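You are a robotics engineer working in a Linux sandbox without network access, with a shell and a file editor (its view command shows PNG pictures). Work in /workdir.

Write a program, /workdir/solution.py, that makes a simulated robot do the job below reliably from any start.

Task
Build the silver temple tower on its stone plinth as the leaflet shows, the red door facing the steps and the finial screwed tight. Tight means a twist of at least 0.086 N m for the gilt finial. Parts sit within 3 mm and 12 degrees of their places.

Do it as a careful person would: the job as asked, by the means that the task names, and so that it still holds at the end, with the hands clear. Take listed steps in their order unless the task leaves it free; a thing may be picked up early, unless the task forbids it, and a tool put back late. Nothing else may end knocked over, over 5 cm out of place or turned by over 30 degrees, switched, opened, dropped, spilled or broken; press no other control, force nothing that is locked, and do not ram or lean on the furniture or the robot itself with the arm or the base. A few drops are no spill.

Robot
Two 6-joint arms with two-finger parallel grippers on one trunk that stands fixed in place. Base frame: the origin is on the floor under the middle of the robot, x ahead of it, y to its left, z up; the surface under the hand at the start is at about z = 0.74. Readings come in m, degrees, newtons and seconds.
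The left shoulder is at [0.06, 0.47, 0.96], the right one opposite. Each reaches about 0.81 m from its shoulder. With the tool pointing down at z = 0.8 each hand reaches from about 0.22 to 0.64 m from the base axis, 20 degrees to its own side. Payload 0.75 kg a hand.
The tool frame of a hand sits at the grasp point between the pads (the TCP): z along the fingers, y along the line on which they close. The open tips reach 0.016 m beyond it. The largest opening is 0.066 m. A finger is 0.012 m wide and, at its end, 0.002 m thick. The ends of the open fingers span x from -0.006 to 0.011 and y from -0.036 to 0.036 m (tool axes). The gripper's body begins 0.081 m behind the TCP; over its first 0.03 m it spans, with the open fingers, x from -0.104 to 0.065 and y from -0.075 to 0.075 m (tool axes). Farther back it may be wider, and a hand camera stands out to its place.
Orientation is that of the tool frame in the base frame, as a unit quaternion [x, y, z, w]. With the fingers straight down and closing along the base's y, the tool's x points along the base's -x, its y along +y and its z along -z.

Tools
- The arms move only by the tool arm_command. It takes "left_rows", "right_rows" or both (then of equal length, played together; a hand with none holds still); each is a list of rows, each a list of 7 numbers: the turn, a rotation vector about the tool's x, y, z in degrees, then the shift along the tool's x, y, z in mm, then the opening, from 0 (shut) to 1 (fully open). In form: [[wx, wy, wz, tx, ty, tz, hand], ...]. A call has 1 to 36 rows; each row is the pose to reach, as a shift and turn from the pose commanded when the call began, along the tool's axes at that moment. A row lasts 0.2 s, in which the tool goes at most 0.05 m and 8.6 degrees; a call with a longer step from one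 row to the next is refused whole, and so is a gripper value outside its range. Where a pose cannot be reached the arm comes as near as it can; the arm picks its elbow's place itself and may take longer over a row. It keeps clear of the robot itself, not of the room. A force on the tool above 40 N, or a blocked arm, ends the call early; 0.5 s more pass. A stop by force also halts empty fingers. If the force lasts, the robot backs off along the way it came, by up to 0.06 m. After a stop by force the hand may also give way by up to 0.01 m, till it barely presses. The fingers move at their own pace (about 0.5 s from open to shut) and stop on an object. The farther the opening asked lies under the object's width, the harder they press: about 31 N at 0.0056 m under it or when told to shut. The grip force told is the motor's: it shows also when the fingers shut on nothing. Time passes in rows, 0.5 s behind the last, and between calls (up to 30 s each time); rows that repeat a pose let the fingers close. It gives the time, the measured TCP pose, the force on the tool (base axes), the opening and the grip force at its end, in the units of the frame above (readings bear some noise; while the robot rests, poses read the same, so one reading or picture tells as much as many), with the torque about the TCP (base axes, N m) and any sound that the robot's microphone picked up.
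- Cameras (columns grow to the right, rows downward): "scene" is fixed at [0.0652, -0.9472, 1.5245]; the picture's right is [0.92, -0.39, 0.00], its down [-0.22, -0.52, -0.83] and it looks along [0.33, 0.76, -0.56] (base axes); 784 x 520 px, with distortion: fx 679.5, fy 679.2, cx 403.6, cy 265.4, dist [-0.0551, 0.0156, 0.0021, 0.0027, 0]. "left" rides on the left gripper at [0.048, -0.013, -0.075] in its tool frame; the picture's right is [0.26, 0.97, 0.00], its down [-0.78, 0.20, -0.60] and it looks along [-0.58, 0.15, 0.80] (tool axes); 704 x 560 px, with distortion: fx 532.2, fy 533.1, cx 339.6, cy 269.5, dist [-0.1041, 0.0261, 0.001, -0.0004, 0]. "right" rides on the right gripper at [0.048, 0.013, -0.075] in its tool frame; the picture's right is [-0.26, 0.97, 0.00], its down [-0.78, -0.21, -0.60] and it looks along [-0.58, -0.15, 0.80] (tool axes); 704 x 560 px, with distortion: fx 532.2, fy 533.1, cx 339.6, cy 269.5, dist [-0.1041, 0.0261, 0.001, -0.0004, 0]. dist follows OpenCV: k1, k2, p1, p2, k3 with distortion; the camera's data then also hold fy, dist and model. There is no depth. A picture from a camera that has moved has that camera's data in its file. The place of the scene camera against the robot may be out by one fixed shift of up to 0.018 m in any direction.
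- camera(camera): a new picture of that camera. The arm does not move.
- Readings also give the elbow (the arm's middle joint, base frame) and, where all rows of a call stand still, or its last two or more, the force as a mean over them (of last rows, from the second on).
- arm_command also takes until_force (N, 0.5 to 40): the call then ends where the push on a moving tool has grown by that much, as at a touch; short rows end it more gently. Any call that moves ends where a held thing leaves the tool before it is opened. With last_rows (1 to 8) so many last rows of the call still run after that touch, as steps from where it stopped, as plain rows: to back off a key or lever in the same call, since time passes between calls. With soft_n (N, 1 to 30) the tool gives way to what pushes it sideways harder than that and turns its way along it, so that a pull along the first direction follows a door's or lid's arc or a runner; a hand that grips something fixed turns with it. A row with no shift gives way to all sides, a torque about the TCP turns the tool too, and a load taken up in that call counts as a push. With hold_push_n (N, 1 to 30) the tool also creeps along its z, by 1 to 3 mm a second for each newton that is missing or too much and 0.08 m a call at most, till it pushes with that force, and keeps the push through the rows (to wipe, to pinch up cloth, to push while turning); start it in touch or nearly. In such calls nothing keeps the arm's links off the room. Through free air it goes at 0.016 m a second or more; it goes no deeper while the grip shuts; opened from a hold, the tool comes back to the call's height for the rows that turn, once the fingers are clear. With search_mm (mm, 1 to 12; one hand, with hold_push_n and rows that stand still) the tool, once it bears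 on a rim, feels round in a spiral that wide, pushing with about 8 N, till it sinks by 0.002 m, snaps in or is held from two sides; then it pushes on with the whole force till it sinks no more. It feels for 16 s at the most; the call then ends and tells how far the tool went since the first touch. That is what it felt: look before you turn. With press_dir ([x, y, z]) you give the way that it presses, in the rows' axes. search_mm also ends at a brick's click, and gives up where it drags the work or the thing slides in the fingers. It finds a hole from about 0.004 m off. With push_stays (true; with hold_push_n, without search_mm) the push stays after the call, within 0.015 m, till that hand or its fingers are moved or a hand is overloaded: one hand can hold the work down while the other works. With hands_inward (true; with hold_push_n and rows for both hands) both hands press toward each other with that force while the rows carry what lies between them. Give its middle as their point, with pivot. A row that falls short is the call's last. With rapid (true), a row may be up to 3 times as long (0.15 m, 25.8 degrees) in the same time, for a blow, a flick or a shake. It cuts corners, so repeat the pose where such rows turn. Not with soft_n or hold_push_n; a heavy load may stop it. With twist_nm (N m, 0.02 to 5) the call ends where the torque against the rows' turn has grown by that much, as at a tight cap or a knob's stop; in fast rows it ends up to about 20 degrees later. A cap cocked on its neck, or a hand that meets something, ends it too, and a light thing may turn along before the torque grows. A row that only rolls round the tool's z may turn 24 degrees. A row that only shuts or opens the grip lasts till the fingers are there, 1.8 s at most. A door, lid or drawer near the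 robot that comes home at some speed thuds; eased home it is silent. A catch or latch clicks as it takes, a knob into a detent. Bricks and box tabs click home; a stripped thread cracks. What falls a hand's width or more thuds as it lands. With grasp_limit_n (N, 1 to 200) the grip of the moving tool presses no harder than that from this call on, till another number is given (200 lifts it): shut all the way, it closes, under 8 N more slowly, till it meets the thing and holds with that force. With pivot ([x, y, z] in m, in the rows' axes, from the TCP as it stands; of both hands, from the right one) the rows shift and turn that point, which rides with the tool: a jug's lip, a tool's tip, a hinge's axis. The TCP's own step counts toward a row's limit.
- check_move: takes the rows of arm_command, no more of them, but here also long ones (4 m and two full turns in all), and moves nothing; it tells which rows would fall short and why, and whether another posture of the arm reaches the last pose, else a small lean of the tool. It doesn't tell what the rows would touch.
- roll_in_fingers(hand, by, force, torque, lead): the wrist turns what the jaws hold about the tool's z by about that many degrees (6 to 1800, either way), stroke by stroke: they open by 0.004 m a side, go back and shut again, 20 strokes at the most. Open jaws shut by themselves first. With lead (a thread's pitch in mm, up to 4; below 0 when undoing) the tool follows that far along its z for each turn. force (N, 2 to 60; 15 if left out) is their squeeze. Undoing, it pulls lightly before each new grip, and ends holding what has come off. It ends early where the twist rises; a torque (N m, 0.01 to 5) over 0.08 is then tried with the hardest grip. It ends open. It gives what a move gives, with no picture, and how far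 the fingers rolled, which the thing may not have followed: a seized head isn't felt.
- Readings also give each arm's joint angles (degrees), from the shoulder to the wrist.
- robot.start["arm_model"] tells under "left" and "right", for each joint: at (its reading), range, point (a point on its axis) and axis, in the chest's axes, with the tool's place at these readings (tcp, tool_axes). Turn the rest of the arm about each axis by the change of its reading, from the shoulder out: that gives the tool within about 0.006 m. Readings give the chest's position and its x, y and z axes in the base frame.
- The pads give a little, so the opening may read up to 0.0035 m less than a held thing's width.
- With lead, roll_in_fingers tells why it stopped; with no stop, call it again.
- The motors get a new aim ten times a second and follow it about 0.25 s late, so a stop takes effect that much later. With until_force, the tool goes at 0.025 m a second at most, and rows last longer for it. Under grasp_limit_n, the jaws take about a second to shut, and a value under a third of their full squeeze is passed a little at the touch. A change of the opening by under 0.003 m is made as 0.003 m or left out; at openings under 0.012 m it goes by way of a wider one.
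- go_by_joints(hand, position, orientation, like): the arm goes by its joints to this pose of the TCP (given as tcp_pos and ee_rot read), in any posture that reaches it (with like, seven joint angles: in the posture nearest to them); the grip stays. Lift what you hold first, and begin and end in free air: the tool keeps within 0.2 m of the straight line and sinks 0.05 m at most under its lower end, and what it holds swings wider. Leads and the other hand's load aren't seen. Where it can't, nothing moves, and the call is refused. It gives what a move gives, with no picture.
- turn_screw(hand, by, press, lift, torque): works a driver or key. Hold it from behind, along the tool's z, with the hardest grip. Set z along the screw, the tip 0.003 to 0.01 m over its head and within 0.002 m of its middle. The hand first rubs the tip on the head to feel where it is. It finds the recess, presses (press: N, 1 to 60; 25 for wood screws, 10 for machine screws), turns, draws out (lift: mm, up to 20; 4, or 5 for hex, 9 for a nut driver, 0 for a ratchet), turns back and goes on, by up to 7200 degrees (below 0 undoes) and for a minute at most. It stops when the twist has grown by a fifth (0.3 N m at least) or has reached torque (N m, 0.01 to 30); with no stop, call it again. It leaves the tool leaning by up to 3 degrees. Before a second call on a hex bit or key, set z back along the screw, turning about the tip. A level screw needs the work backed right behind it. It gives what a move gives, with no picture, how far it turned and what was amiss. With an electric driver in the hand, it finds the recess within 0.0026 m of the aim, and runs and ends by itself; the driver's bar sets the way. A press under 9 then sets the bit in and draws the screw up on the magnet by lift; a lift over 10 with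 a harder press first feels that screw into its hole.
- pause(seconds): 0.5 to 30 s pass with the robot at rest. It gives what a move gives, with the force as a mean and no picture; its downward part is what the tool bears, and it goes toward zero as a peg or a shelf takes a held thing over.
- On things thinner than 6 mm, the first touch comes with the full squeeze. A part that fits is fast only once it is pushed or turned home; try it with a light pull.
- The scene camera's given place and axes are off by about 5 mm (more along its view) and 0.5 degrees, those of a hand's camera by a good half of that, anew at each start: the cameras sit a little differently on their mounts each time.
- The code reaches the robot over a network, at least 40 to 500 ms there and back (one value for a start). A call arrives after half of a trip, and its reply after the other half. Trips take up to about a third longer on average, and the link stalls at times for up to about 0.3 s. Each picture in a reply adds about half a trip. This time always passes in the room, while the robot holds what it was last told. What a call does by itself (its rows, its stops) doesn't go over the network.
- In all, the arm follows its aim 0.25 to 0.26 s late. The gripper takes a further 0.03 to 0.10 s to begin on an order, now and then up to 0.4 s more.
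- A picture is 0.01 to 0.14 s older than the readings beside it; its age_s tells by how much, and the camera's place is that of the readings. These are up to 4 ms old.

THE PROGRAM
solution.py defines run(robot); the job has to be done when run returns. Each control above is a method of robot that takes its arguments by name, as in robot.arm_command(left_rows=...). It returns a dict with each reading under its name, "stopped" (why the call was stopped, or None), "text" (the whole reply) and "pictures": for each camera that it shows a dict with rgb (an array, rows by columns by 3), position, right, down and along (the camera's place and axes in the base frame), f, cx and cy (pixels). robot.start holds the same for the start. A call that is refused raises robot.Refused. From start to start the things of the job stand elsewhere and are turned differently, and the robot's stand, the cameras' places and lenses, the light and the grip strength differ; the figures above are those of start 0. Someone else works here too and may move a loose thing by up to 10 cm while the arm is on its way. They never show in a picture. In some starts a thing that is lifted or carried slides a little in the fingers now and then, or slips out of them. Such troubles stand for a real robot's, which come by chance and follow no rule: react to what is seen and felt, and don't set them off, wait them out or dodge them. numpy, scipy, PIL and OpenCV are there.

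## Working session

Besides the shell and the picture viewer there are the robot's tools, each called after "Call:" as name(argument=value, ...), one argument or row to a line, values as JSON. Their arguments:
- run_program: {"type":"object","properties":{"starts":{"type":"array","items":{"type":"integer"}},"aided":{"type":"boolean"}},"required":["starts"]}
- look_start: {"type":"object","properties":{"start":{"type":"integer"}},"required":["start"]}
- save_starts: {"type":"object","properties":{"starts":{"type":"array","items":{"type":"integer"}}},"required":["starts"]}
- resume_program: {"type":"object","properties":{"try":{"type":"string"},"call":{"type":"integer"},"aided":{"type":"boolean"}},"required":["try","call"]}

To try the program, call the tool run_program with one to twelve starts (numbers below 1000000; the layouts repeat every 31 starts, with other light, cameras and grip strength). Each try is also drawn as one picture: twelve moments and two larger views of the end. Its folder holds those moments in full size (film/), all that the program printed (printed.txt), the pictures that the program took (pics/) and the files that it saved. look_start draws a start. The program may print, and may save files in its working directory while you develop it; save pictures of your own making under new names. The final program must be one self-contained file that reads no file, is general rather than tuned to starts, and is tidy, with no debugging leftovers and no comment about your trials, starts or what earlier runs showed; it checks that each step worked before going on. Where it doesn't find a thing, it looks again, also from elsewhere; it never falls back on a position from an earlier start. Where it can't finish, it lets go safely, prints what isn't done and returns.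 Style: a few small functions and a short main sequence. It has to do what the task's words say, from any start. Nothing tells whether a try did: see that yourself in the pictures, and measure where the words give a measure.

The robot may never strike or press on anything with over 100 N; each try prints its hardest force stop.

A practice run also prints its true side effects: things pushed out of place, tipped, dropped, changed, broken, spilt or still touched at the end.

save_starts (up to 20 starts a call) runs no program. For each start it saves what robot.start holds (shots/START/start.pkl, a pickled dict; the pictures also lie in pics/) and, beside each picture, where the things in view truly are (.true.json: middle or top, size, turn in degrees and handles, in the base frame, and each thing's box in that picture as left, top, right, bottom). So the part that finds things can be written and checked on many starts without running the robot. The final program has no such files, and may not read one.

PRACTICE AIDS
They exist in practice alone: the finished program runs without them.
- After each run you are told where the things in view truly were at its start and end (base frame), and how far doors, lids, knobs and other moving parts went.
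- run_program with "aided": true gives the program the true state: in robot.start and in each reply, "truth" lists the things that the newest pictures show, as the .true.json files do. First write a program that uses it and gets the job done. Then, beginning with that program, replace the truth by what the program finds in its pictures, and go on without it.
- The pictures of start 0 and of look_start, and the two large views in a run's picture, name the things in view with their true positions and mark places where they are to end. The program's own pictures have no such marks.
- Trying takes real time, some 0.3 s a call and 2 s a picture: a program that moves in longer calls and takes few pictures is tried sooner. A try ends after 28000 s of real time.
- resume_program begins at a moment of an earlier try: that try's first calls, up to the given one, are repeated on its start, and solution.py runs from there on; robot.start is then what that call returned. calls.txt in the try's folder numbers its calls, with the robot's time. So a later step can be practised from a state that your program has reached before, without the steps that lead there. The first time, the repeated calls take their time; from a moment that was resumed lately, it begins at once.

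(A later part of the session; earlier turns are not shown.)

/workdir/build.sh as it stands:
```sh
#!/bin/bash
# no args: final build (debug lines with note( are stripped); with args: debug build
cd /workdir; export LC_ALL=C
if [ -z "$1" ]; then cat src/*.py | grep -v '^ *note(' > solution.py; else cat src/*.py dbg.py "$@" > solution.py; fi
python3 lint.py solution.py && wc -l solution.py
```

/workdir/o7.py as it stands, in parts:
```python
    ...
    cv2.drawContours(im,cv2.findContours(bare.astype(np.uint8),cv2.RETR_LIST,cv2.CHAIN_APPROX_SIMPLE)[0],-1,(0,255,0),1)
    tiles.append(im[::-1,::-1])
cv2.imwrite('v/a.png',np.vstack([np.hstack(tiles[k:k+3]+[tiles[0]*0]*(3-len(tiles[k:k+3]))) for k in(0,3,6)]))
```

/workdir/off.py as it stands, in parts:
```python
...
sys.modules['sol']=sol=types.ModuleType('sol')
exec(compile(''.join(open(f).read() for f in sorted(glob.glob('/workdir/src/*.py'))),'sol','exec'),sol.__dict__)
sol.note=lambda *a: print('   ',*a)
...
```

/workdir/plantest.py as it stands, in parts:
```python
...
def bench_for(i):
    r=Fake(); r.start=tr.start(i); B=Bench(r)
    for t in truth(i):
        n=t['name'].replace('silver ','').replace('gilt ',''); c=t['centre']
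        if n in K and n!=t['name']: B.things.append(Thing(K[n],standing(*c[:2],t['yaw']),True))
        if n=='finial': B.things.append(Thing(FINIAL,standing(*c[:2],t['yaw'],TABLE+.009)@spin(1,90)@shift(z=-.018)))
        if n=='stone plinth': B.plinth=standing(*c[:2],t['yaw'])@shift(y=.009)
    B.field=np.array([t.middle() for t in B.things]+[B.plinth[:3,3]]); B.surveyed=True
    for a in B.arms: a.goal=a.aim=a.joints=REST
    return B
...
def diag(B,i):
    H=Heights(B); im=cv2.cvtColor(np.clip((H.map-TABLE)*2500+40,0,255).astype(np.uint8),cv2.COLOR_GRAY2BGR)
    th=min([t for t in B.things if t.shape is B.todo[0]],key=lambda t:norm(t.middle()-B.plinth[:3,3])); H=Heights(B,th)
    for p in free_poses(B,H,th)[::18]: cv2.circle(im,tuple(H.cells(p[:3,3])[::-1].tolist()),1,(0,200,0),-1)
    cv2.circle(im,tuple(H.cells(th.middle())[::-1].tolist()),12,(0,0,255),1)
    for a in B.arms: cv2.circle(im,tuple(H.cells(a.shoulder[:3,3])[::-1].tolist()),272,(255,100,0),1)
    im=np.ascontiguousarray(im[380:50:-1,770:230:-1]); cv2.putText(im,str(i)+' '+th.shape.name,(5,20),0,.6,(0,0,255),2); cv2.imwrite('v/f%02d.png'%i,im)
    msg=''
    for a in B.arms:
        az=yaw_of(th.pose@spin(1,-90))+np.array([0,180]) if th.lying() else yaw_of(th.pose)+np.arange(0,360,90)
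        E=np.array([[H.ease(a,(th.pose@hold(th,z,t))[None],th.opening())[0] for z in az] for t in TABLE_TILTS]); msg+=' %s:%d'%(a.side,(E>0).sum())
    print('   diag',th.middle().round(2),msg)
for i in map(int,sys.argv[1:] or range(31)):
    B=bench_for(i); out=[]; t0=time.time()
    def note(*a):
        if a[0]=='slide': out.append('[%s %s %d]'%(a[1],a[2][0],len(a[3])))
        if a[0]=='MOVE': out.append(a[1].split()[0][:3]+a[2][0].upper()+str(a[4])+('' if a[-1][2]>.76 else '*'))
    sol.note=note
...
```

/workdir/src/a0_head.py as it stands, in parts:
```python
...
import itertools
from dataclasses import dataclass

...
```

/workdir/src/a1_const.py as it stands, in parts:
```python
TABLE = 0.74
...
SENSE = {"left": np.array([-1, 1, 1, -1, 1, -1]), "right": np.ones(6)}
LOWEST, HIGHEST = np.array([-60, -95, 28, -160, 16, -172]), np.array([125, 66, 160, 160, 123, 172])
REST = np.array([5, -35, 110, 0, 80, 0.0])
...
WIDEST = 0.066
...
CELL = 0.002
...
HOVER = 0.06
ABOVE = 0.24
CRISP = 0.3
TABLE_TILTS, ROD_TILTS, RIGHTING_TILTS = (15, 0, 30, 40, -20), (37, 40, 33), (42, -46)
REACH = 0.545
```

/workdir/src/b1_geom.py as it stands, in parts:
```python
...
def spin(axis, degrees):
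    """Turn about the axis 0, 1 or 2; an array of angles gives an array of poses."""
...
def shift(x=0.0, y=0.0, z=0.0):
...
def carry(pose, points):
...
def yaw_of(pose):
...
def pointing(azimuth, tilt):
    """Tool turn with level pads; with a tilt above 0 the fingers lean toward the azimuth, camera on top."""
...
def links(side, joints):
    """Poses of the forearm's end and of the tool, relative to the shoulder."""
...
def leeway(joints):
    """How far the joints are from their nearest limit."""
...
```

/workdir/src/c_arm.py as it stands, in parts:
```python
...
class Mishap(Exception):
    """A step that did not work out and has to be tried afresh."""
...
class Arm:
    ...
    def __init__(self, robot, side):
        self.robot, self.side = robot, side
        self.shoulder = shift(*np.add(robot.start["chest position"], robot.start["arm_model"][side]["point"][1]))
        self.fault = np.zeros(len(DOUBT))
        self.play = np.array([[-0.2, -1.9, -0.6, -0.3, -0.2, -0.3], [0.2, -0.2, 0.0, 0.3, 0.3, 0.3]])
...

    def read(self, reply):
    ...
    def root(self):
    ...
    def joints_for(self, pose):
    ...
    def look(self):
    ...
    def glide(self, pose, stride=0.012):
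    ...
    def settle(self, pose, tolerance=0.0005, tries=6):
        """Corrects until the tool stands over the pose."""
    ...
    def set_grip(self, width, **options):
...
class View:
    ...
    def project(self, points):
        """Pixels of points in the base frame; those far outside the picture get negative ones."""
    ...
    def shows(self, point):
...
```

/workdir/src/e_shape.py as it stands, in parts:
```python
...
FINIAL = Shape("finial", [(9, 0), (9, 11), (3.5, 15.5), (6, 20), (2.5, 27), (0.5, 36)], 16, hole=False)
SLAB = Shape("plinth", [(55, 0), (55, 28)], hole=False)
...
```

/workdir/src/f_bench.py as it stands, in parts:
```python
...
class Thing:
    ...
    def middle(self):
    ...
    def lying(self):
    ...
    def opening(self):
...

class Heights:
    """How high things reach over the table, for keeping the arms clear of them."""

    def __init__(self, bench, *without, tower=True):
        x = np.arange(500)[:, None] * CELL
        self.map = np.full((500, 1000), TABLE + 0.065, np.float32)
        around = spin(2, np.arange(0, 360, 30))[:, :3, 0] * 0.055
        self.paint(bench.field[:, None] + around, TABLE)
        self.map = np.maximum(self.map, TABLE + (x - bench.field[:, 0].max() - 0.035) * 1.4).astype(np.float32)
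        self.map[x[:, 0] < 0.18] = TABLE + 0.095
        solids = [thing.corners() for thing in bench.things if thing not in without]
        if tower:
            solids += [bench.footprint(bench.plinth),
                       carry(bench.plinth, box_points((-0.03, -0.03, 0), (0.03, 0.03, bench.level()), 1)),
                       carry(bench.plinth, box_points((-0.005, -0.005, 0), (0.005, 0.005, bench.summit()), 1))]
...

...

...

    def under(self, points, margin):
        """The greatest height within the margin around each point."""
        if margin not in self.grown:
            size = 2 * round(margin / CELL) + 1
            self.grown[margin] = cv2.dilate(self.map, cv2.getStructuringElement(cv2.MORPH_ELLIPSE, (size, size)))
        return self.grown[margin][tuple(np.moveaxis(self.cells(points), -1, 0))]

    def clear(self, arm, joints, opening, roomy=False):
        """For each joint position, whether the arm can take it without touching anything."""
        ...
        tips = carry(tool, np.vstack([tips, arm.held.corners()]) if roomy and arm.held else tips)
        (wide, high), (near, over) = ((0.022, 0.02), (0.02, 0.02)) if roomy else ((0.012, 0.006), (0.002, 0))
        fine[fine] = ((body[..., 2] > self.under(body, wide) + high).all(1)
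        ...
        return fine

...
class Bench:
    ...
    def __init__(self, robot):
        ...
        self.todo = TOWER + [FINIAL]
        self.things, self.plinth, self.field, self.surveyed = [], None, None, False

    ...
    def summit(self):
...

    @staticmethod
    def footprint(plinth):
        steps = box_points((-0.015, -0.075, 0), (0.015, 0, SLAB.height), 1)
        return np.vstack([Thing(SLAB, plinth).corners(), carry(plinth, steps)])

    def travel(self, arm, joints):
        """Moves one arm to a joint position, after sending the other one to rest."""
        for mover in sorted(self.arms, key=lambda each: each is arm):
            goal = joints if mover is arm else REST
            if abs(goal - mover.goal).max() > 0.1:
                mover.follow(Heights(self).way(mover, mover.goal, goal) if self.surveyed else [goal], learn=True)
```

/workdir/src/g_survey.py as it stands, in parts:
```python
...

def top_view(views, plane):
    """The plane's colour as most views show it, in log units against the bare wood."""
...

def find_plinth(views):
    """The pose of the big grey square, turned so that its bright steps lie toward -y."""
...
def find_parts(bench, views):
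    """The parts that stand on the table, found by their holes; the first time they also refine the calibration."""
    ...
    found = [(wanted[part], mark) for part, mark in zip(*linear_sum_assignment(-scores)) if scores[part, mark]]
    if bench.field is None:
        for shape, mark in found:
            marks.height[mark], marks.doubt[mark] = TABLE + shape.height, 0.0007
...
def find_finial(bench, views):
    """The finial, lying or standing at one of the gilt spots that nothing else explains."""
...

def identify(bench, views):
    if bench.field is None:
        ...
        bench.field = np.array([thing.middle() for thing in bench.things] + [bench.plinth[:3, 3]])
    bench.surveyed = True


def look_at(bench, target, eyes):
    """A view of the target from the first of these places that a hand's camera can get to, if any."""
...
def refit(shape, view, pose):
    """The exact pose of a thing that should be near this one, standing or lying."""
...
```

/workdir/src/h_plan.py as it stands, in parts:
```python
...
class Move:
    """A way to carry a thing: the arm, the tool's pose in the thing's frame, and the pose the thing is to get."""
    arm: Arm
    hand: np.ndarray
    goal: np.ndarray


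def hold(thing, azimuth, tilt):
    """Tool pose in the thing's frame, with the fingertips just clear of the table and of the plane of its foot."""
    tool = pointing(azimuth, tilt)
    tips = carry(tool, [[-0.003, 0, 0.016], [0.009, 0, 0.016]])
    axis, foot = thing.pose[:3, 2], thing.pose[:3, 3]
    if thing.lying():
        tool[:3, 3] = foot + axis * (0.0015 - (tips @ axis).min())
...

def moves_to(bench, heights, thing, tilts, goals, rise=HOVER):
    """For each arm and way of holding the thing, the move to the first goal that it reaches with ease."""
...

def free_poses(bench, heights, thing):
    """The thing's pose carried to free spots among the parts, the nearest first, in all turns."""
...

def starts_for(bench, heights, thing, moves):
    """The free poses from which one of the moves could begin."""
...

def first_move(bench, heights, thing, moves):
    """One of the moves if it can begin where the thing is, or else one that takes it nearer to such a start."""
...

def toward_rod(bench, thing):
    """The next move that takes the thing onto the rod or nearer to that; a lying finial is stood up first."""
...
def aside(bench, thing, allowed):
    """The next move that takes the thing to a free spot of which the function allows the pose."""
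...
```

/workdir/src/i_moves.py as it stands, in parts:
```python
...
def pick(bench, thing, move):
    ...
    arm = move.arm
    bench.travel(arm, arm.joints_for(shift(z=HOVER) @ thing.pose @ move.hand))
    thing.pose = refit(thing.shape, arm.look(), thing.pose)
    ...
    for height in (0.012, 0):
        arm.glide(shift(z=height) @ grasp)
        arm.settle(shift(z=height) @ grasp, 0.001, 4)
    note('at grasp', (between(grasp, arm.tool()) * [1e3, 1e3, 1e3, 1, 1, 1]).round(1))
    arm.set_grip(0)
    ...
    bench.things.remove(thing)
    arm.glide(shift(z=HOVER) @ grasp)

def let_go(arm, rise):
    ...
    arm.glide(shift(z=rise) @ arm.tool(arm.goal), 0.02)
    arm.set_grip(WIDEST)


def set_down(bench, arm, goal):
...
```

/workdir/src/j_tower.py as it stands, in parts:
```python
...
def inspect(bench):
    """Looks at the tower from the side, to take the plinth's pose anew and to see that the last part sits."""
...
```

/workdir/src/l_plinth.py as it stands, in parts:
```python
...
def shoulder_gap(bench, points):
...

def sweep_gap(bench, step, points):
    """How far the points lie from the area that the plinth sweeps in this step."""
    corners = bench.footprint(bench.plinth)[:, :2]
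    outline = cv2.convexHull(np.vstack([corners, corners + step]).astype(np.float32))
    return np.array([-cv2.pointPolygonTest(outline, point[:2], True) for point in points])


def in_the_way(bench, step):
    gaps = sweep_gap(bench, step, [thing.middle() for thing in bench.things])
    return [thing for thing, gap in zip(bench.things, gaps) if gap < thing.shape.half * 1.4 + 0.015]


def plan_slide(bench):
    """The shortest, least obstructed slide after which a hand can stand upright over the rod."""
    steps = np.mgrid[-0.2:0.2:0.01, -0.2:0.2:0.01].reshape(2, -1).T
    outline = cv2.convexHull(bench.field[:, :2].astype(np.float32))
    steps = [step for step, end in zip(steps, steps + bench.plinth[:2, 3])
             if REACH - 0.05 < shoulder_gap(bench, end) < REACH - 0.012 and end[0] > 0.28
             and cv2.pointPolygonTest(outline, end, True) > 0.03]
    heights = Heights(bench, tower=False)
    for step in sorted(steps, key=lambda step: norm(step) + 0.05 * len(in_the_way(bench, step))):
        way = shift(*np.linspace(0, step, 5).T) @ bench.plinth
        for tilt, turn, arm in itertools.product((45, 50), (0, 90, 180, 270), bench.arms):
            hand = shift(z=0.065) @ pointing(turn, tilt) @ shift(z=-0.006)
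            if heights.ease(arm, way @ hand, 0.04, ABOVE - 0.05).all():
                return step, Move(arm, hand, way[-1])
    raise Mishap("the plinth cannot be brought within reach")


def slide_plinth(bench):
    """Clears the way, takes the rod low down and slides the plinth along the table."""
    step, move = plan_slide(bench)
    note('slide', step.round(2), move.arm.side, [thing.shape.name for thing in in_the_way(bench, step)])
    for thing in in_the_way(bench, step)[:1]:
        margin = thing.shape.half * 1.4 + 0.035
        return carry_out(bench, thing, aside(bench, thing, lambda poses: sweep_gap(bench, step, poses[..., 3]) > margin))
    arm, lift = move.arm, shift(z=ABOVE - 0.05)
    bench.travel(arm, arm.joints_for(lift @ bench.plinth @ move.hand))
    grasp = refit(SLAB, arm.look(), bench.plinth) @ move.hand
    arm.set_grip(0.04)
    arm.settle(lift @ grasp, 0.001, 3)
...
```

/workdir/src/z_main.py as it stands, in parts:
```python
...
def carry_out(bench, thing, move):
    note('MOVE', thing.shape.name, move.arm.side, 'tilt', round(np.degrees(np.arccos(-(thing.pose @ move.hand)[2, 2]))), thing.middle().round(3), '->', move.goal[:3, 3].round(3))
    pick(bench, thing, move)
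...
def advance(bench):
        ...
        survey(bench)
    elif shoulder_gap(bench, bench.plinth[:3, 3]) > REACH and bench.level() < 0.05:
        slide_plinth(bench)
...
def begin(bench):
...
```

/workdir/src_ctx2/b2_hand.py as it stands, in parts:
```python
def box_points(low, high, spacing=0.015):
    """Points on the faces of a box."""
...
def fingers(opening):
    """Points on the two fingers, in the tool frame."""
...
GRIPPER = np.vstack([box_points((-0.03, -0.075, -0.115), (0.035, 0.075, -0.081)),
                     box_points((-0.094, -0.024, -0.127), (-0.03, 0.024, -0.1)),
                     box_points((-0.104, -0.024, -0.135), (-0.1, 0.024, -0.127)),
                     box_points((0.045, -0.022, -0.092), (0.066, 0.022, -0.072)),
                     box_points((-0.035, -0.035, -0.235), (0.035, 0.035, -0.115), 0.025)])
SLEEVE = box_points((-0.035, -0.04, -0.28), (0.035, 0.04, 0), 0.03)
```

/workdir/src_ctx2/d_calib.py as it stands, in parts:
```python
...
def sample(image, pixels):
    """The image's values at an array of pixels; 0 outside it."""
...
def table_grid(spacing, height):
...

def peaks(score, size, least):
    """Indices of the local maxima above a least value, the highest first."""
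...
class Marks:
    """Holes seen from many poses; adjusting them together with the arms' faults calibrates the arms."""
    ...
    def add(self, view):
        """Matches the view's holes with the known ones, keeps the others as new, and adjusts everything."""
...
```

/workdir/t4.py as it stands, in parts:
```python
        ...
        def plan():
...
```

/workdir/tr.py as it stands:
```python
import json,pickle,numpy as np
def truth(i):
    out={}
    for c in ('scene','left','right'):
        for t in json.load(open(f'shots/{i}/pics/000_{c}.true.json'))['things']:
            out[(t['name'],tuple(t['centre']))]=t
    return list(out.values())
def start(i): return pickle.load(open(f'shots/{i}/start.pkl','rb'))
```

View /workdir/v/a.png

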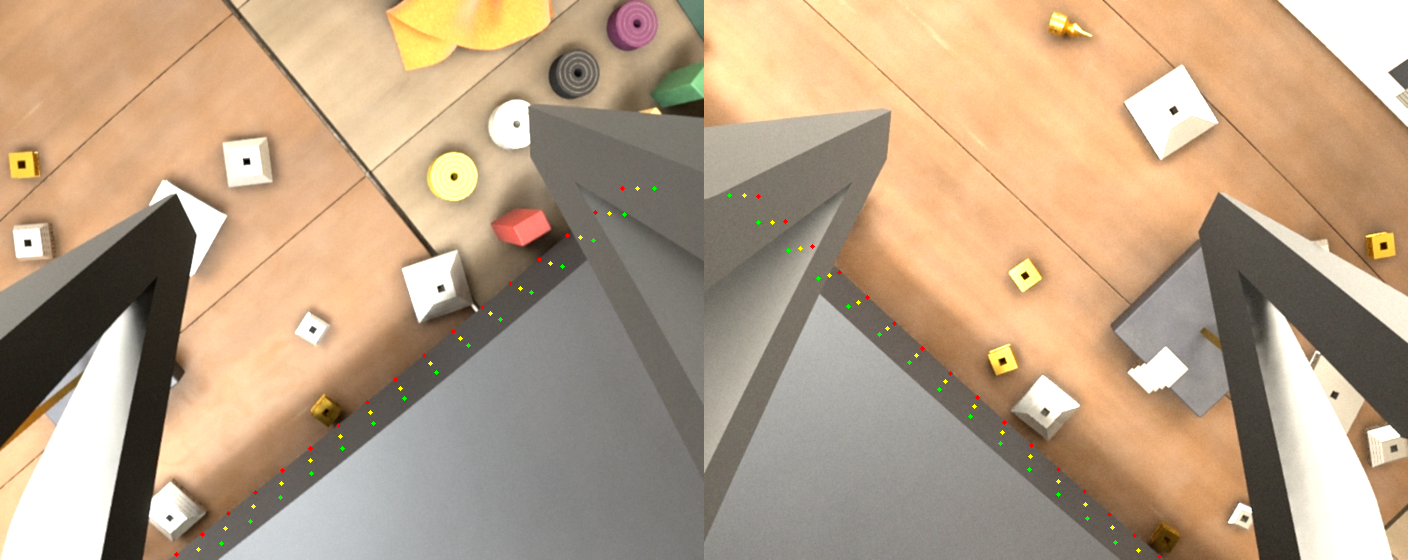

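```bash
cd /workdir; cat > ed.py <<'E'
def sub(f,a,b):
    f='/workdir/'+(f if '/' in f or f.endswith('.py') else [g for g in __import__('glob').glob('src/'+f+'*.py')][0]); s=open(f).read(); assert s.count(a)==1,(f,a,s.count(a)); open(f,'w').write(s.replace(a,b))
def cut(f,a,b,new):
    """replace from marker a up to (not including) marker b (None = end)"""
    f=__import__('glob').glob('/workdir/src/'+f+'*.py')[0]; s=open(f).read(); assert s.count(a)==1,(f,a,s.count(a)); i=s.index(a); j=s.index(b,i+1) if b else len(s); open(f,'w').write(s[:i]+new+s[j:])
E
python3 - <<'E'
from ed import *
cut('f_','class Heights','    def under','''class Heights:
    """How high things reach over the table, for keeping the arms clear of them."""

    def __init__(self, bench, *without, tower=True):
        self.map, self.grown = bench.ground.copy(), {}
        solids = [thing.corners() for thing in bench.things if thing not in without]
        if tower:
            solids += [footprint(bench.plinth),
                       carry(bench.plinth, box_points((-0.03, -0.03, 0), (0.03, 0.03, bench.level()), 1)),
                       carry(bench.plinth, box_points((-0.005, -0.005, 0), (0.005, 0.005, bench.summit()), 1))]
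        for corners in sorted(solids, key=lambda points: points[:, 2].max()):
            paint(self.map, corners, corners[:, 2].max())

''')
sub('f_','''            size = 2 * round(margin / CELL) + 1
            self.grown[margin] = cv2.dilate(self.map, cv2.getStructuringElement(cv2.MORPH_ELLIPSE, (size, size)))
        return self.grown[margin][tuple(np.moveaxis(self.cells(points), -1, 0))]
''','''            self.grown[margin] = cv2.dilate(self.map, disc(margin))
        return self.grown[margin][cells(points)]

    def avoids(self, points, beside, above):
        """For each set of points, whether it keeps these distances from everything, the robot's stand included."""
        x, z = points[..., 0], points[..., 2]
        at_stand = (x < STAND_FRONT + beside / 2 + 0.002) & (z > STAND_BOTTOM) & (z < STAND_TOP + above)
        return ((z > self.under(points, beside) + above) & ~at_stand).all(-1)
''')
cut('f_','        (wide, high), (near','    def way','''        margins = ((0.022, 0.02), (0.02, 0.02)) if roomy else ((0.012, 0.006), (0.002, 0))
        fine[fine] = self.avoids(body, *margins[0]) & self.avoids(tips, *margins[1])
        return fine

    def ease(self, arm, tools, opening, rise=HOVER):
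        """For each tool pose, how freely the arm comes down to it from that much higher; 0 where it cannot."""
        heights = np.linspace(0, rise, int(rise / 0.05) + 2)
        joints = arm.joints_for(np.array([lifted(tools, opening, height) for height in heights]))
        ease = np.clip(leeway(joints).min(0), 0, 12) * (np.ptp(joints, axis=0).max(-1) < 90)
        for level in joints:
            ease[ease > 0] *= self.clear(arm, level[ease > 0], opening)
        return ease

''')
sub('f_','class Heights:','''def footprint(plinth):
    steps = box_points((-0.015, -0.075, 0), (0.015, 0, SLAB.height), 1)
    return np.vstack([Thing(SLAB, plinth).corners(), carry(plinth, steps)])


def lifted(tools, opening, height=HOVER):
    """Tool poses raised by this height; from under the edge of the robot's stand they also draw outward."""
    outward = np.clip(2 * (STAND_FRONT + 0.01 + 0.6 * opening - tools[..., 0, 3]), 0, 0.07)
    return shift(x=outward * (tools[..., 2, 3] < TABLE + 0.035) * height / HOVER, z=height) @ tools


def cells(points):
    """Rows and columns of the table's map for these points."""
    index = ((points[..., :2] - PLANE[0, 0, :2]) / CELL).round().astype(np.int32)
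    return tuple(np.moveaxis(np.clip(index, 0, np.subtract(PLANE.shape[:2], 1)), -1, 0))


def paint(image, points, value):
    cv2.fillConvexPoly(image, cv2.convexHull(np.column_stack(cells(points)[::-1]).astype(np.int32)), float(value))


def disc(radius):
    return cv2.getStructuringElement(cv2.MORPH_ELLIPSE, (2 * round(radius / CELL) + 1,) * 2)


class Heights:''')
cut('f_','    @staticmethod','    def travel','')
sub('f_','self.things, self.plinth, self.field, self.surveyed = [], None, None, False','self.things, self.plinth, self.ground, self.surveyed = [], None, None, False')
sub('f_','if self.surveyed else [goal], learn=True)','if self.things else [goal], learn=True)')
sub('f_','if self.things else [goal], learn=True)','if self.ground is not None else [goal], learn=True)')
sub('d_','def peaks(','PLANE = table_grid(CELL, 0)\n\n\ndef peaks(')
sub('g_','''    if bench.field is None:
        for shape''','''    if bench.ground is None:
        for shape''')
cut('g_','def identify','def look_at','''def find_ground(bench, views):
    """Heights of the surroundings: bare wood, a trace more where nothing may be put, and other people's things."""
    votes, seen = np.zeros((2,) + PLANE.shape[:2])
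    for view in views:
        tones, shown = against_wood(view, PLANE)
        tones, shown = cv2.medianBlur(tones, 5), cv2.erode(shown.astype(np.uint8), disc(0.006))
        edges = cv2.morphologyEx(tones.mean(-1), cv2.MORPH_GRADIENT, np.ones((3, 3)))
        votes, seen = votes + shown * (tones.std(-1) < 0.075) * (edges < 0.12), seen + shown
    ours = np.zeros(PLANE.shape[:2], np.uint8)
    for corners in [thing.corners() for thing in bench.things] + [footprint(bench.plinth)]:
        paint(ours, corners, 1)
    bare = ((votes > 0.6 * seen) & (seen > 1)) | cv2.dilate(ours, disc(0.016))
    bare = cv2.morphologyEx(bare, cv2.MORPH_CLOSE, disc(0.002))
    labels, x = cv2.connectedComponents(bare, connectivity=4)[1], PLANE[..., 0]
    table = labels == np.bincount(labels[bare > 0]).argmax()
    foreign = ~cv2.morphologyEx(bare, cv2.MORPH_CLOSE, disc(0.006)).astype(bool) & (x > np.percentile(x[table], 3))
    leaflet = (x - x[ours > 0].max() - 0.015) * 1.4
    return (TABLE + np.where(foreign, np.maximum(leaflet, 0.065), ~table | (x < 0.2)) * np.where(foreign, 1, TRACE)).astype(np.float32)


def identify(bench, views):
    if bench.ground is None:
        Marks(views, bench.arms)
    bench.things = find_parts(bench, views)
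    bench.plinth = find_plinth(views)
    bench.things += find_finial(bench, views)
    ground = find_ground(bench, views)
    bench.ground = ground if bench.ground is None else np.minimum(ground, bench.ground)
    bench.surveyed = True


''')
cut('g_','def top_view','def find_plinth','''def against_wood(view, plane):
    """The plane's colours in log units against the bare wood, and where the view shows them."""
    tones, shown = sample(view.tones, view.project(plane)), view.shows(plane)
    return tones - np.median(tones[shown & (plane[..., 0] > 0.25)], 0), shown


def top_view(views, plane):
    """The plane's colours as most views show them."""
    layers = [np.ma.array(tones, mask=~shown[..., None].repeat(3, -1))
              for tones, shown in (against_wood(view, plane) for view in views)]
    return np.ma.median(np.ma.stack(layers), 0).filled(0).astype(np.float32)


''')
cut('h_','def free_poses','def first_move','''def free_poses(heights, thing):
    """The thing's pose carried to free spots of the table, the nearest first, in all turns."""
    spots, (x, y, _) = table_grid(0.025, 0).reshape(-1, 3), thing.middle()
    spots = spots[np.argsort(norm(spots - thing.middle(), axis=1))]
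    turns = spin(2, np.arange(0, 360, 24)) @ shift(-x, -y) @ thing.pose
    poses = (shift(spots[:, 0], spots[:, 1])[:, None] @ turns).reshape(-1, 4, 4)
    half, height = thing.shape.half, thing.shape.height
    body = carry(poses, box_points((-half, -half, 0), (half, half, height), 0.025))
    return poses[heights.under(body, 0.016).max(1) < TABLE + TRACE / 2]


def starts_for(heights, thing, moves):
    """The free poses from which one of the moves could begin."""
    poses = free_poses(heights, thing)
    fine = np.zeros(len(poses), bool)
    for move in moves:
        fine[~fine] = heights.ease(move.arm, poses[~fine] @ move.hand, thing.opening()) > 5
    return poses[fine]


''')
s=open('src/h_plan.py').read().replace('starts_for(bench, ','starts_for(').replace('free_poses(bench, ','free_poses('); open('src/h_plan.py','w').write(s)
sub('i_','''arm.joints_for(shift(z=HOVER) @ thing.pose @ move.hand))''','''arm.joints_for(lifted(thing.pose @ move.hand, thing.opening())))''')
sub('i_','''        arm.glide(shift(z=height) @ grasp)
        arm.settle(shift(z=height) @ grasp, 0.001, 4)''','''        arm.glide(lifted(grasp, thing.opening(), height))
        arm.settle(lifted(grasp, thing.opening(), height), 0.001, 4)''')
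sub('i_','''    arm.glide(shift(z=HOVER) @ grasp)''','''    arm.glide(lifted(grasp, thing.opening()))''')
cut('l_','def sweep_gap','def slide_plinth','''def sweep_gap(bench, step, points):
    """How far the points lie from the area that the plinth sweeps in this step."""
    corners = footprint(bench.plinth)[:, :2]
    outline = cv2.convexHull(np.vstack([corners, corners + step]).astype(np.float32))
    return np.array([-cv2.pointPolygonTest(outline, point[:2], True) for point in points])


def in_the_way(bench, step):
    gaps = sweep_gap(bench, step, [thing.middle() for thing in bench.things])
    return [thing for thing, gap in zip(bench.things, gaps) if gap < thing.shape.half * 1.4 + 0.012 and step.any()]


def cut_off(bench, step):
    """How many things no hand could take once the whole tower stands where this step leads."""
    future = copy.copy(bench)
    future.plinth, future.todo = shift(*step) @ bench.plinth, [FINIAL]
    heights, moved = Heights(future, *bench.things), in_the_way(bench, step)
    return sum(not any(moves_to(bench, heights, thing, (tilt,), thing.pose[None]) for tilt in TABLE_TILTS)
               for thing in bench.things if thing not in moved)


def rod_grips(bench, heights, step):
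    way = shift(*np.linspace(0, step, 5).T) @ bench.plinth
    for tilt, turn, arm in itertools.product((45, 50, 40, 36), (0, 90, 180, 270), bench.arms):
        hand = shift(z=0.065) @ pointing(turn, tilt) @ shift(z=-0.006)
        if heights.ease(arm, way @ hand, 0.04, ABOVE - 0.05).all():
            yield Move(arm, hand, way[-1])


def plan_slide(bench):
    """The shortest free slide after which a hand can stand upright over the rod and no part is cut off."""
    steps = np.mgrid[-16:17, -16:17].reshape(2, -1).T * 0.0125
    ends, heights = shift(*steps.T) @ bench.plinth, Heights(bench, *bench.things, tower=False)
    steps = steps[(shoulder_gap(bench, ends[..., 3]) < REACH - 0.01 * steps.any(1))
                  & ((heights.under(carry(ends, footprint(np.eye(4))), 0.01).max(1) < TABLE + TRACE / 2) | ~steps.any(1))]
    plans = []
    for step in sorted(steps, key=lambda step: norm(step) + 0.04 * len(in_the_way(bench, step))):
        move = next(rod_grips(bench, heights, step), None) if step.any() else None
        if move or not step.any():
            plans.append((cut_off(bench, step), step, move))
            if plans[-1][0] == 0 or len(plans) > 60:
                break
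    if not plans:
        raise Mishap("the plinth cannot be brought within reach")
    return min(plans, key=lambda plan: plan[0])[1:]


''')
sub('l_','''    note('slide', step.round(2), move.arm.side, [thing.shape.name for thing in in_the_way(bench, step)])
''','''    bench.placed = move is None
    if bench.placed:
        return
    note('slide', step.round(2), move.arm.side, [thing.shape.name for thing in in_the_way(bench, step)])
''')
sub('l_','''        return carry_out(bench, thing, aside(bench, thing, lambda poses: sweep_gap(bench, step, poses[..., 3]) > margin))
''','''        return carry_out(bench, thing, aside(bench, thing, lambda poses: (
            (sweep_gap(bench, step, poses[..., 3]) > margin) & (shoulder_gap(bench, poses[..., 3]) < 0.6))))
''')
sub('z_','elif shoulder_gap(bench, bench.plinth[:3, 3]) > REACH and bench.level() < 0.05:','elif not bench.placed and bench.level() < 0.05:')
sub('g_','    bench.surveyed = True','    bench.surveyed, bench.placed = True, False')
sub('f_','self.ground, self.surveyed = [], None, None, False','self.ground = [], None, None\n        self.surveyed = self.placed = False')
sub('a1','(15, 0, 30, 40, -20)','(15, 0, 30, 40, -20, 46, -48)')
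open('src/a1_const.py','a').write('STAND_FRONT, STAND_BOTTOM, STAND_TOP = 0.18, 0.78, 0.838\nTRACE = 0.0005\n')
# test harness
sub('plantest.py',"    B.field=np.array([t.middle() for t in B.things]+[B.plinth[:3,3]]); B.surveyed=True\n","""    B.surveyed=True; P=np.array([t.middle() for t in B.things]); st=[t['centre'] for t in truth(i) if 'red polish' in t['name']]
    if st: edge,seam=st[0][0]-.059,st[0][1]+.066
    else: edge=max(e for e in(.15,.2,.25) if e<P[:,0].min()-.02); seam=min([e for e in(-.254,-.304,-.354,-.404) if e<P[:,1].min()-.012][:1] or [-.404])
    x,y=PLANE[...,0],PLANE[...,1]; ours=np.zeros(x.shape,np.uint8)
    for c in [t.corners() for t in B.things]+[footprint(B.plinth)]: paint(ours,c,1)
    foreign=((y>seam+.74)&(x>edge+.215)&(x<edge+.37))|((y>seam+.775)&(x>edge+.04))|((y<seam-.035)&(x>edge+.03)&(x<edge+.15))|((y<seam-.08)&(x>edge+.16))|(x>edge+.44)
    od=cv2.dilate(ours,disc(.016))>0; foreign&=~od
    B.ground=(TABLE+np.where(foreign,np.maximum((x-x[ours>0].max()-.015)*1.4,.065),((((x<edge)|(y<seam))&~od)|(x<.2))*TRACE)).astype(np.float32)
""")
sub('plantest.py',"free_poses(B,H,th)[::18]: cv2.circle(im,tuple(H.cells(p[:3,3])[::-1].tolist())","free_poses(H,th): cv2.circle(im,tuple(map(int,cells(p[:3,3])[::-1]))")
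sub('plantest.py',"tuple(H.cells(th.middle())[::-1].tolist())","tuple(map(int,cells(th.middle())[::-1]))")
sub('plantest.py',"tuple(H.cells(a.shoulder[:3,3])[::-1].tolist())","(int((a.shoulder[1,3]+.52)/CELL),-30)")
sub('plantest.py',"im[380:50:-1,770:230:-1]","im[::-1,::-1]")
E
./build.sh; cat > pt.sh <<'E'
export OMP_NUM_THREADS=1; cd /workdir; rm -f v/f[0-9]*.png; L=${@:-$(seq 0 30)}
echo $L | tr ' ' '\n' | xargs -P2 -n1 python3 plantest.py > v/p1.txt 2>&1
E
time bash pt.sh; cat v/p1.txt | sed -E 's/ [a-z]{3}[LR](37|40|33)( |$)/ . /g;s/ [a-z]{3}[LR](37|40|33)( |$)/ . /g'
```

```text
1148 solution.py
1 16s relays 2 [[-0.04  0.02] r 0] . . . . . spaL0* . . . . . . . finL42* finL0
0 17s relays 3 [[-0.02  0.02] r 0] . . . spaL0* . . . . . . . . . finR15* finR42* finL0
3 12s relays 3 [[-0.04 -0.04] r 0] . shrL15* . . . . . . . . . . . finL15* finL42* finR0
4 16s relays 3 [[-0.06 -0.05] r 0] . shrL15* . . . . . . . . . narR15* . . finL42* finR0
2 39s relays 6 [[0.04 0.02] l 1] terL15* [[0.04 0.02] l 0] . shrL15* . . spaL30* . . . . . . . narR46* . . finR15* finR42* finL0
5 31s relays 4 [[-0.09  0.  ] l 1] medL15* [[-0.09  0.  ] l 0] . shrL48* . . . . . . . . . . . finR15* finR42* finL0
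6 23s relays 4 [[-0.01  0.02] l 1] spaL15* [[-0.01  0.02] l 0] . . . . widL20* . . . . . spaL15* . . . finL46* finL0
8 14s relays 3 . shrL46* . . . widR0* . . . . . . . . finL42* finR0
   diag [0.62 0.   0.75]  left:0 right:0
7 42s relays 5 [[-0.04 -0.01] r 0] terL15* . shrL15* . widL15* . . widR15* . spaL15* . FAIL Mishap('the medium roof cannot be taken where it is')
   diag [ 0.61 -0.11  0.75]  left:0 right:0
10 25s relays 0 . . . . . . . . . . . . FAIL Mishap('the finial cannot be taken where it is')
11 20s relays 6 [[-0.08  0.12] l 2] widL15* [[-0.08  0.12] l 1] narL15* [[-0.08  0.12] l 0] terR15* . shrL15* . . . . . . . . . . . finL15* finL42* finL0
   diag [0.22 0.02 0.75]  left:0 right:0
9 74s relays 5 [[0.02 0.  ] l 1] shrL15* [[0.02 0.  ] l 0] . . . . widR30* . . medL30* . . narR15* . spaR15* . . . FAIL Mishap('the finial cannot be taken where it is')
12 20s relays 4 [[-0.05  0.01] l 0] . . . spaL15* . widR15* . . . . . . . croR15* . finL42* finL0
13 38s relays 7 [[-0.01  0.01] l 0] terR15* . . . spaL15* . widR15* . spaR15* . . . narR15* . . . croR40* . finL42* finL0
15 23s relays 3 [[-0.01  0.05] l 0] . . . spaL0* . . spaL15* . . . . . . . finL46* finL0
   diag [0.59 0.04 0.75]  left:0 right:0
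14 54s relays 1 [[-0.02  0.05] l 0] . shrL15* . . . . FAIL Mishap('the spacer cannot be taken where it is')
   diag [ 0.53 -0.11  0.75]  left:0 right:12
16 16s relays 0 FAIL Mishap('the plinth cannot be brought within reach')
   diag [ 0.6  -0.05  0.75]  left:0 right:0
17 48s relays 1 . . . . . spaR30* . . FAIL Mishap('the spacer cannot be taken where it is')
19 24s relays 6 [[-0.04 -0.01] l 0] . shrL15* . widL46* . spaL15* . . . . . narR15* . . . . finL15* finL42* finR0
   diag [ 0.24 -0.34  0.75]  left:0 right:0
18 70s relays 1 [[-0.05 -0.01] l 1] spaR15* [[-0.05 -0.01] l 0] . . . . FAIL Mishap('the wide roof cannot be taken where it is')
20 28s relays 6 [[0.04 0.04] l 0] terR15* . . . . . . medL20* . . narR15* . . narR15* . croR15* . finL46* finL0
   diag [0.61 0.02 0.75]  left:0 right:0
21 62s relays 3 [[-0.06 -0.06] l 0] terR15* . shrL15* . . spaL0* . . . . . . . FAIL Mishap('the narrowest roof cannot be taken where it is')
   diag [0.66 0.19 0.75]  left:0 right:0
22 69s relays 2 [[-0.02  0.01] l 0] . shrR15* . . . . spaL20* . . . . FAIL Mishap('the spacer cannot be taken where it is')
   diag [ 0.62 -0.02  0.75]  left:0 right:0
23 40s relays 0 . . . . . . . FAIL Mishap('the spacer cannot be taken where it is')
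25 33s relays 10 [[-0.04  0.09] l 1] widL15* [[-0.04  0.09] l 0] terR15* . shrL15* . . . widR15* . . . spaR30* . narR15* . spaR15* . . croR15* . finL15* finL46* finL0
   diag [ 0.39 -0.1   0.75]  left:0 right:18
24 79s relays 1 [[-0.04  0.01] l 1] medL30* [[-0.01  0.01] l 0] [[-0.05  0.04] l 1] FAIL Mishap('the spacer cannot be taken where it is')
   diag [ 0.6  -0.04  0.74]  left:0 right:0
26 50s relays 0 [[-0.04  0.08] l 0] . . . . . . . . . . . FAIL Mishap('the crown block cannot be taken where it is')
28 6s relays 1 [[-0.01  0.  ] l 0] . . . . . . . . . . . . finR42* finL0
27 23s relays 6 [[-0.12 -0.08] r 1] widR15* [[-0.12 -0.08] r 0] terR15* . shrL20* . . spaR15* . . . . . . . . . finR46* finR42* finR0
29 11s relays 2 [[-0.08  0.04] r 1] spaR15* [[-0.08  0.04] r 0] . . . . . . . . . . . . finR42* finL0
30 23s relays 4 [[-0.09  0.  ] l 1] narL15* [[-0.09  0.  ] l 0] . . . . . . . . narR15* . . . . finR15* finL42* finL0
real	8m56.763s
user	16m58.277s
sys	0m30.745s
```

```bash
cd /workdir; python3 - <<'E'
from ed import *
sub('h_','''    hand: np.ndarray
    goal: np.ndarray
''','''    hand: np.ndarray
    goal: np.ndarray
    skew: float = 0

    def grasp(self, thing):
        """The tool's pose and opening for taking the thing; closing pads turn a thing that they meet askew."""
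        pose = thing.pose.copy()
        pose[:3, :3] = (spin(2, self.skew) @ pose)[:3, :3]
        return pose @ self.hand, WIDEST if self.skew else thing.opening()
''')
cut('h_','def first_move','def toward_rod','''def takeable(heights, thing, moves, askew):
    """The first of the moves that can begin where the thing is, or None."""
    for skew in (0, 12, -12, 24, -24) if askew and thing.shape.half < 0.024 else (0,):
        trials = [replace(move, skew=skew) for move in moves]
        ease = [heights.ease(move.arm, *move.grasp(thing))[0] for move in trials]
        if any(ease):
            return trials[np.minimum(ease, 4).argmax()]
    return None


def first_move(bench, heights, thing, moves):
    """One of the moves if it can begin where the thing is, or else one that takes it nearer to such a start."""
    for relays in range(3):
        if move := takeable(heights, thing, moves, askew=relays > 0):
            return move
        moves = moves_to(bench, heights, thing, TABLE_TILTS, starts_for(heights, thing, moves))
    raise Mishap(f"the {thing.shape.name} cannot be taken where it is")


''')
cut('h_','def moves_to','def free_poses','''def holds(bench, thing, tilts):
    """Pairs of an arm and a way of holding the thing."""
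    if thing.lying():
        azimuths = yaw_of(thing.pose @ spin(1, -90)) + np.array([0, 180])
    else:
        azimuths = yaw_of(thing.pose) + np.arange(0, 360, 30 if thing.shape.round else 90)
    return [(arm, hold(thing, azimuth, tilt)) for tilt in tilts for azimuth in azimuths for arm in bench.arms]


def moves_to(bench, heights, thing, tilts, goals, rise=HOVER):
    """For each arm and way of holding the thing, the move to the first goal that it reaches with ease."""
    moves = []
    for arm, hand in holds(bench, thing, tilts):
        for some in np.array_split(goals, len(goals) // 300 + 1):
            ease = heights.ease(arm, some @ hand, thing.opening(), rise)
            if ease.any():
                moves.append(Move(arm, hand, some[ease.argmax()]))
                break
    return moves


''')
sub('a0','import dataclass','import dataclass, replace')
sub('f_','np.array([lifted(tools, opening, height) for','np.array([lifted(tools.reshape(-1, 4, 4), opening, height) for')
sub('l_','''    return sum(not any(moves_to(bench, heights, thing, (tilt,), thing.pose[None]) for tilt in TABLE_TILTS)
               for thing in bench.things if thing not in moved)''','''    return sum(not any(takeable(heights, thing, [Move(*pair, thing.pose) for pair in holds(bench, thing, tilts)], askew)
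                       for tilts, askew in ((TABLE_TILTS[:2], False), (TABLE_TILTS, True)))
               for thing in bench.things if thing not in moved)''')
cut('i_','    bench.travel(arm, arm.joints_for(lifted(thing','    note(\'at grasp','''    bench.travel(arm, arm.joints_for(lifted(*move.grasp(thing))))
    thing.pose = refit(thing.shape, arm.look(), thing.pose)
    grasp, opening = move.grasp(thing)
    arm.set_grip(opening)
    for height in (0.012, 0):
        arm.glide(lifted(grasp, opening, height))
        arm.settle(lifted(grasp, opening, height), 0.001, 4)
''')
sub('i_','arm.glide(lifted(grasp, thing.opening()))','arm.glide(lifted(grasp, opening))')
sub('plantest.py',"+str(a[4])+","+str(a[4])+('s%d'%a[5] if a[5] else '')+")
sub('z_',"thing.middle().round(3), '->'","move.skew, thing.middle().round(3), '->'")
s=open('plantest.py').read(); s=s.replace("for i in map(int,sys.argv[1:] or range(31)):","for i in map(int,sys.argv[1:]):"); open('plantest.py','w').write(s)
E
cat > o9.py <<'E'
from plantest import *
def why(H,a,tool,op,rise=HOVER):
    r=set()
    for h in np.linspace(0,rise,3):
        q=a.joints_for(lifted(tool,op,h)); 
        r|={'q%d%s'%(k+1,'-' if q[k]<LOWEST[k] else '+') for k in range(6) if not LOWEST[k]<q[k]<HIGHEST[k]}
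        if leeway(q)>0:
            w,t=(a.root()@p for p in links(a.side,q))
            for n,P,m in(('body',carry(t,GRIPPER),(.012,.006)),('arm',carry(w,SLEEVE),(.012,.006)),('tips',carry(t,fingers(op).reshape(-1,3)),(.002,0))):
                ok=H.avoids(P[:,None],*m)
                if not ok.all(): r.add(n+str(P[~ok][0].round(2)).replace(' ',','))
    return sorted(r)
for i,name,side in((9,'finial',0),(18,'wide roof',1)):
    B=bench_for(i); th=[t for t in B.things if t.shape.name==name][0]; H=Heights(B,*B.things); print(i,th.middle(),yaw_of(th.pose),yaw_of(th.pose@spin(1,-90)))
    for t in (0,15,30,-20,-48):
        print(t,[why(H,a,th.pose@h,th.opening()) for a,h in holds(B,th,(t,)) if a is B.arms[side] or i==9])
B=bench_for(16); H=Heights(B,tower=False)
for t in (45,50,36):
    print(t,[why(H,a,B.plinth@shift(z=.065)@pointing(k,t)@shift(z=-.006),.04,.19) for k in(0,90,180,270) for a in B.arms])
print(B.plinth)
E
./build.sh; OMP_NUM_THREADS=1 python3 o9.py
```

```text
1171 solution.py
9 [0.217 0.019 0.749] 107.0 107.0
0 [['body[,0.16,-0.04,,0.84]', 'tips[0.18,0.02,0.81]'], ['body[,0.16,-0.04,,0.84]', 'tips[0.18,0.02,0.81]'], ['q6+'], ['body[0.18,0.03,0.84]', 'tips[0.18,0.02,0.81]']]
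15 [['body[,0.17,-0.07,,0.84]'], ['body[,0.17,-0.07,,0.84]'], ['q6+'], ['body[0.18,0.06,0.84]', 'tips[0.18,0.03,0.79]', 'tips[0.18,0.03,0.82]']]
30 [['q2+', 'q3-'], ['body[,0.17,-0.09,,0.84]', 'body[,0.18,-0.1,,,0.84]'], ['q5-'], ['q2+']]
-20 [['body[0.14,0.,,,0.84]', 'body[0.18,0.07,0.84]', 'tips[0.18,0.03,0.79]', 'tips[0.18,0.03,0.82]'], ['body[0.14,0.,,,0.84]', 'body[0.18,0.07,0.84]', 'tips[0.18,0.03,0.79]', 'tips[0.18,0.03,0.82]'], ['q6+'], ['body[,0.18,-0.02,,0.84]']]
-48 [['q4+', 'q6-'], ['q2+', 'q3-', 'q5+'], ['q2+', 'q3-', 'q5+', 'q6+'], ['body[,0.18,-0.07,,0.84]', 'body[,0.18,-0.08,,0.84]']]
18 [ 0.244  -0.341   0.7485] -3.0000000000000004 -3.0000000000000004
0 [['tips[,0.24,-0.39,,0.8,]'], ['body[,0.17,-0.37,,0.84]'], ['body[,0.18,-0.36,,0.84]', 'tips[,0.26,-0.39,,0.8,]'], ['body[,0.18,-0.3,,,0.84]']]
15 [['q5-'], ['q5-'], ['tips[,0.27,-0.39,,0.78]'], ['body[,0.19,-0.28,,0.84]']]
30 [['q3+'], ['body[,0.16,-0.43,,0.84]', 'body[,0.17,-0.41,,0.84]', 'tips[,0.21,-0.39,,0.79]'], ['tips[,0.28,-0.39,,0.78]'], ['body[,0.19,-0.25,,0.84]', 'body[,0.19,-0.26,,0.84]']]
-20 [['tips[,0.27,-0.39,,0.78]'], ['body[,0.17,-0.32,,0.84]'], ['body[,0.18,-0.36,,0.84]', 'q5-'], ['body[,0.18,-0.35,,0.84]', 'tips[,0.27,-0.39,,0.8,]']]
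-48 [['tips[,0.27,-0.39,,0.78]', 'tips[,0.28,-0.39,,0.79]'], ['body[,0.17,-0.26,,0.84]', 'body[,0.17,-0.28,,0.84]'], ['q3+', 'q6-'], ['q6+', 'q6-']]
45 [['q2+', 'q3-'], ['q2+', 'q3-', 'q5+'], ['q5-'], ['q2+', 'q3-'], ['q2+', 'q3-'], ['q6-'], ['q2+', 'q3-', 'q5+'], ['q2+', 'q3-']]
50 [['q2+', 'q3-'], ['q2+', 'q3-', 'q5+'], ['q5-'], ['q2+', 'q3-'], ['q2+', 'q3-'], ['q5-', 'q6-'], ['q2+', 'q3-', 'q5+'], ['q2+', 'q3-']]
36 [['q2+', 'q3-'], ['q2+', 'q3-', 'q5+'], ['q6+'], ['q2+', 'q3-'], ['q2+', 'q3-'], ['q3-', 'q6-'], ['q2+', 'q3-', 'q5+'], ['q2+', 'q3-']]
[[-0.7193  0.6947  0.      0.5523]
 [-0.6947 -0.7193  0.      0.0345]
 [ 0.      0.      1.      0.74  ]
 [ 0.      0.      0.      1.    ]]
```

```bash
cd /workdir; python3 - <<'E'
from ed import *
import tr
print(tr.start(0)['arm_model']['left']['range'])
sub('a1','0.18, 0.78, 0.838','0.176, 0.775, 0.833')
sub('a1','[-60, -95, 28, -160, 16, -172]), np.array([125, 66, 160, 160, 123, 172]','[-60, -95, 26, -160, 15, -175]), np.array([125, 68, 160, 160, 123, 175]')
sub('f_','((0.012, 0.006), (0.002, 0))','((0.01, 0.005), (0.002, 0))')
sub('g_','np.maximum(leaflet, 0.065)','np.maximum(leaflet, 0.058)')
sub('plantest.py','*1.4,.065)','*1.4,.058)')
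sub('l_','''    for tilt, turn, arm in itertools.product((45, 50, 40, 36), (0, 90, 180, 270), bench.arms):
        hand = shift(z=0.065) @ pointing(turn, tilt) @ shift(z=-0.006)''','''    for skew, tilt, turn, arm in itertools.product((0, 8, -8), (45, 50, 40, 36), (0, 90, 180, 270), bench.arms):
        hand = shift(z=0.065) @ pointing(turn + skew, tilt) @ shift(z=-0.006)''')
sub('l_','''    arm.set_grip(WIDEST)
    inspect(bench)''','''    arm.set_grip(WIDEST)
    inspect(bench)
    bench.placed = shoulder_gap(bench, bench.plinth[:3, 3]) < REACH''')
E
cat > ps.sh <<'E'
cat /workdir/v/p1.txt | sed -E 's/ [a-z]{3}[LR](37|40|33)( |$)/ . /g;s/ [a-z]{3}[LR](37|40|33)( |$)/ . /g;s/\. //g'
E
time bash pt.sh 7 9 10 14 16 17 18 21 22 23 24 26; bash ps.sh
```

```text
[[-175.0, 175.0], [-104.0, 70.0], [0.0, 0.0], [2.0, 178.0], [-175.0, 175.0], [-105.0, 126.0], [-175.0, 175.0]]
Traceback (most recent call last):
  File "/workdir/plantest.py", line 47, in <module>
    while B.todo and len(out)<60: advance(B)
                                  ~~~~~~~^^^
  File "sol", line 1169, in advance
  File "sol", line 1160, in next_part
  File "sol", line 1145, in carry_out
  File "/workdir/plantest.py", line 26, in thread
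    B.travel(a,a.joints_for(tool_over(a,goal,ABOVE+.012))); a.held=None; a.grip=WIDEST; B.todo=B.todo[1:]; inspect(B)
    ~~~~~~~~^^^^^^^^^^^^^^^^^^^^^^^^^^^^^^^^^^^^^^^^^^^^^^
  File "sol", line 601, in travel
  File "sol", line 577, in way
sol.Mishap: no clear way for the right arm

During handling of the above exception, another exception occurred:

Traceback (most recent call last):
  File "/workdir/plantest.py", line 48, in <module>
    except Exception as e: diag(B,i); out.append('FAIL '+repr(e)); import traceback; isinstance(e,Mishap) or traceback.print_exc(limit=-2)
                           ~~~~^^^^^
  File "/workdir/plantest.py", line 30, in diag
    th=min([t for t in B.things if t.shape is B.todo[0]],key=lambda t:norm(t.middle()-B.plinth[:3,3])); H=Heights(B,th)
ValueError: min() iterable argument is empty
7 15s relays 10 [[-0.02 -0.02] r 0] terL15* shrL15* widL15* widR15* medL48s-12* narR15* spaL15* narL15* croR15* finL42* finR0
10 14s relays 2 [[-0.02  0.01] l 0] finR30s24* finR42* finR0
14 11s relays 4 [[-0.02  0.05] l 0] shrL15* spaL40s12* narL0* finL42* finL0
Traceback (most recent call last):
  File "/workdir/plantest.py", line 47, in <module>
    while B.todo and len(out)<60: advance(B)
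                                  ~~~~~~~^^^
  File "sol", line 1169, in advance
  File "sol", line 1160, in next_part
  File "sol", line 1145, in carry_out
  File "/workdir/plantest.py", line 26, in thread
    B.travel(a,a.joints_for(tool_over(a,goal,ABOVE+.012))); a.held=None; a.grip=WIDEST; B.todo=B.todo[1:]; inspect(B)
    ~~~~~~~~^^^^^^^^^^^^^^^^^^^^^^^^^^^^^^^^^^^^^^^^^^^^^^
  File "sol", line 601, in travel
  File "sol", line 577, in way
sol.Mishap: no clear way for the right arm

During handling of the above exception, another exception occurred:

Traceback (most recent call last):
  File "/workdir/plantest.py", line 48, in <module>
    except Exception as e: diag(B,i); out.append('FAIL '+repr(e)); import traceback; isinstance(e,Mishap) or traceback.print_exc(limit=-2)
                           ~~~~^^^^^
  File "/workdir/plantest.py", line 30, in diag
    th=min([t for t in B.things if t.shape is B.todo[0]],key=lambda t:norm(t.middle()-B.plinth[:3,3])); H=Heights(B,th)
ValueError: min() iterable argument is empty
17 9s relays 2 spaR30s-24* finL42* finR0
21 9s relays 3 [[-0.06 -0.06] l 0] shrL15* narL48s-24* finL46* finR0
18 19s relays 5 [[-0.05 -0.01] l 1] spaR15* [[-0.05 -0.01] l 0] widR0* narL15* finL15* finL46* finR0
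   diag [ 0.62 -0.02  0.75]  left:0 right:0
23 49s relays 0 FAIL Mishap('the spacer cannot be taken where it is')
   diag [0.66 0.19 0.75]  left:0 right:0
22 66s relays 2 [[-0.02  0.01] l 0] shrR15* spaL30* FAIL Mishap('the spacer cannot be taken where it is')
26 7s relays 2 [[-0.04  0.08] l 0] croR48s12* finL42* finL0
   diag [ 0.21 -0.24  0.75]  left:0 right:0
24 91s relays 2 [[-0.04  0.01] l 1] medL15* shrL15* FAIL Mishap('the wide roof cannot be taken where it is')
real	3m6.472s
user	5m1.505s
sys	0m2.190s
```

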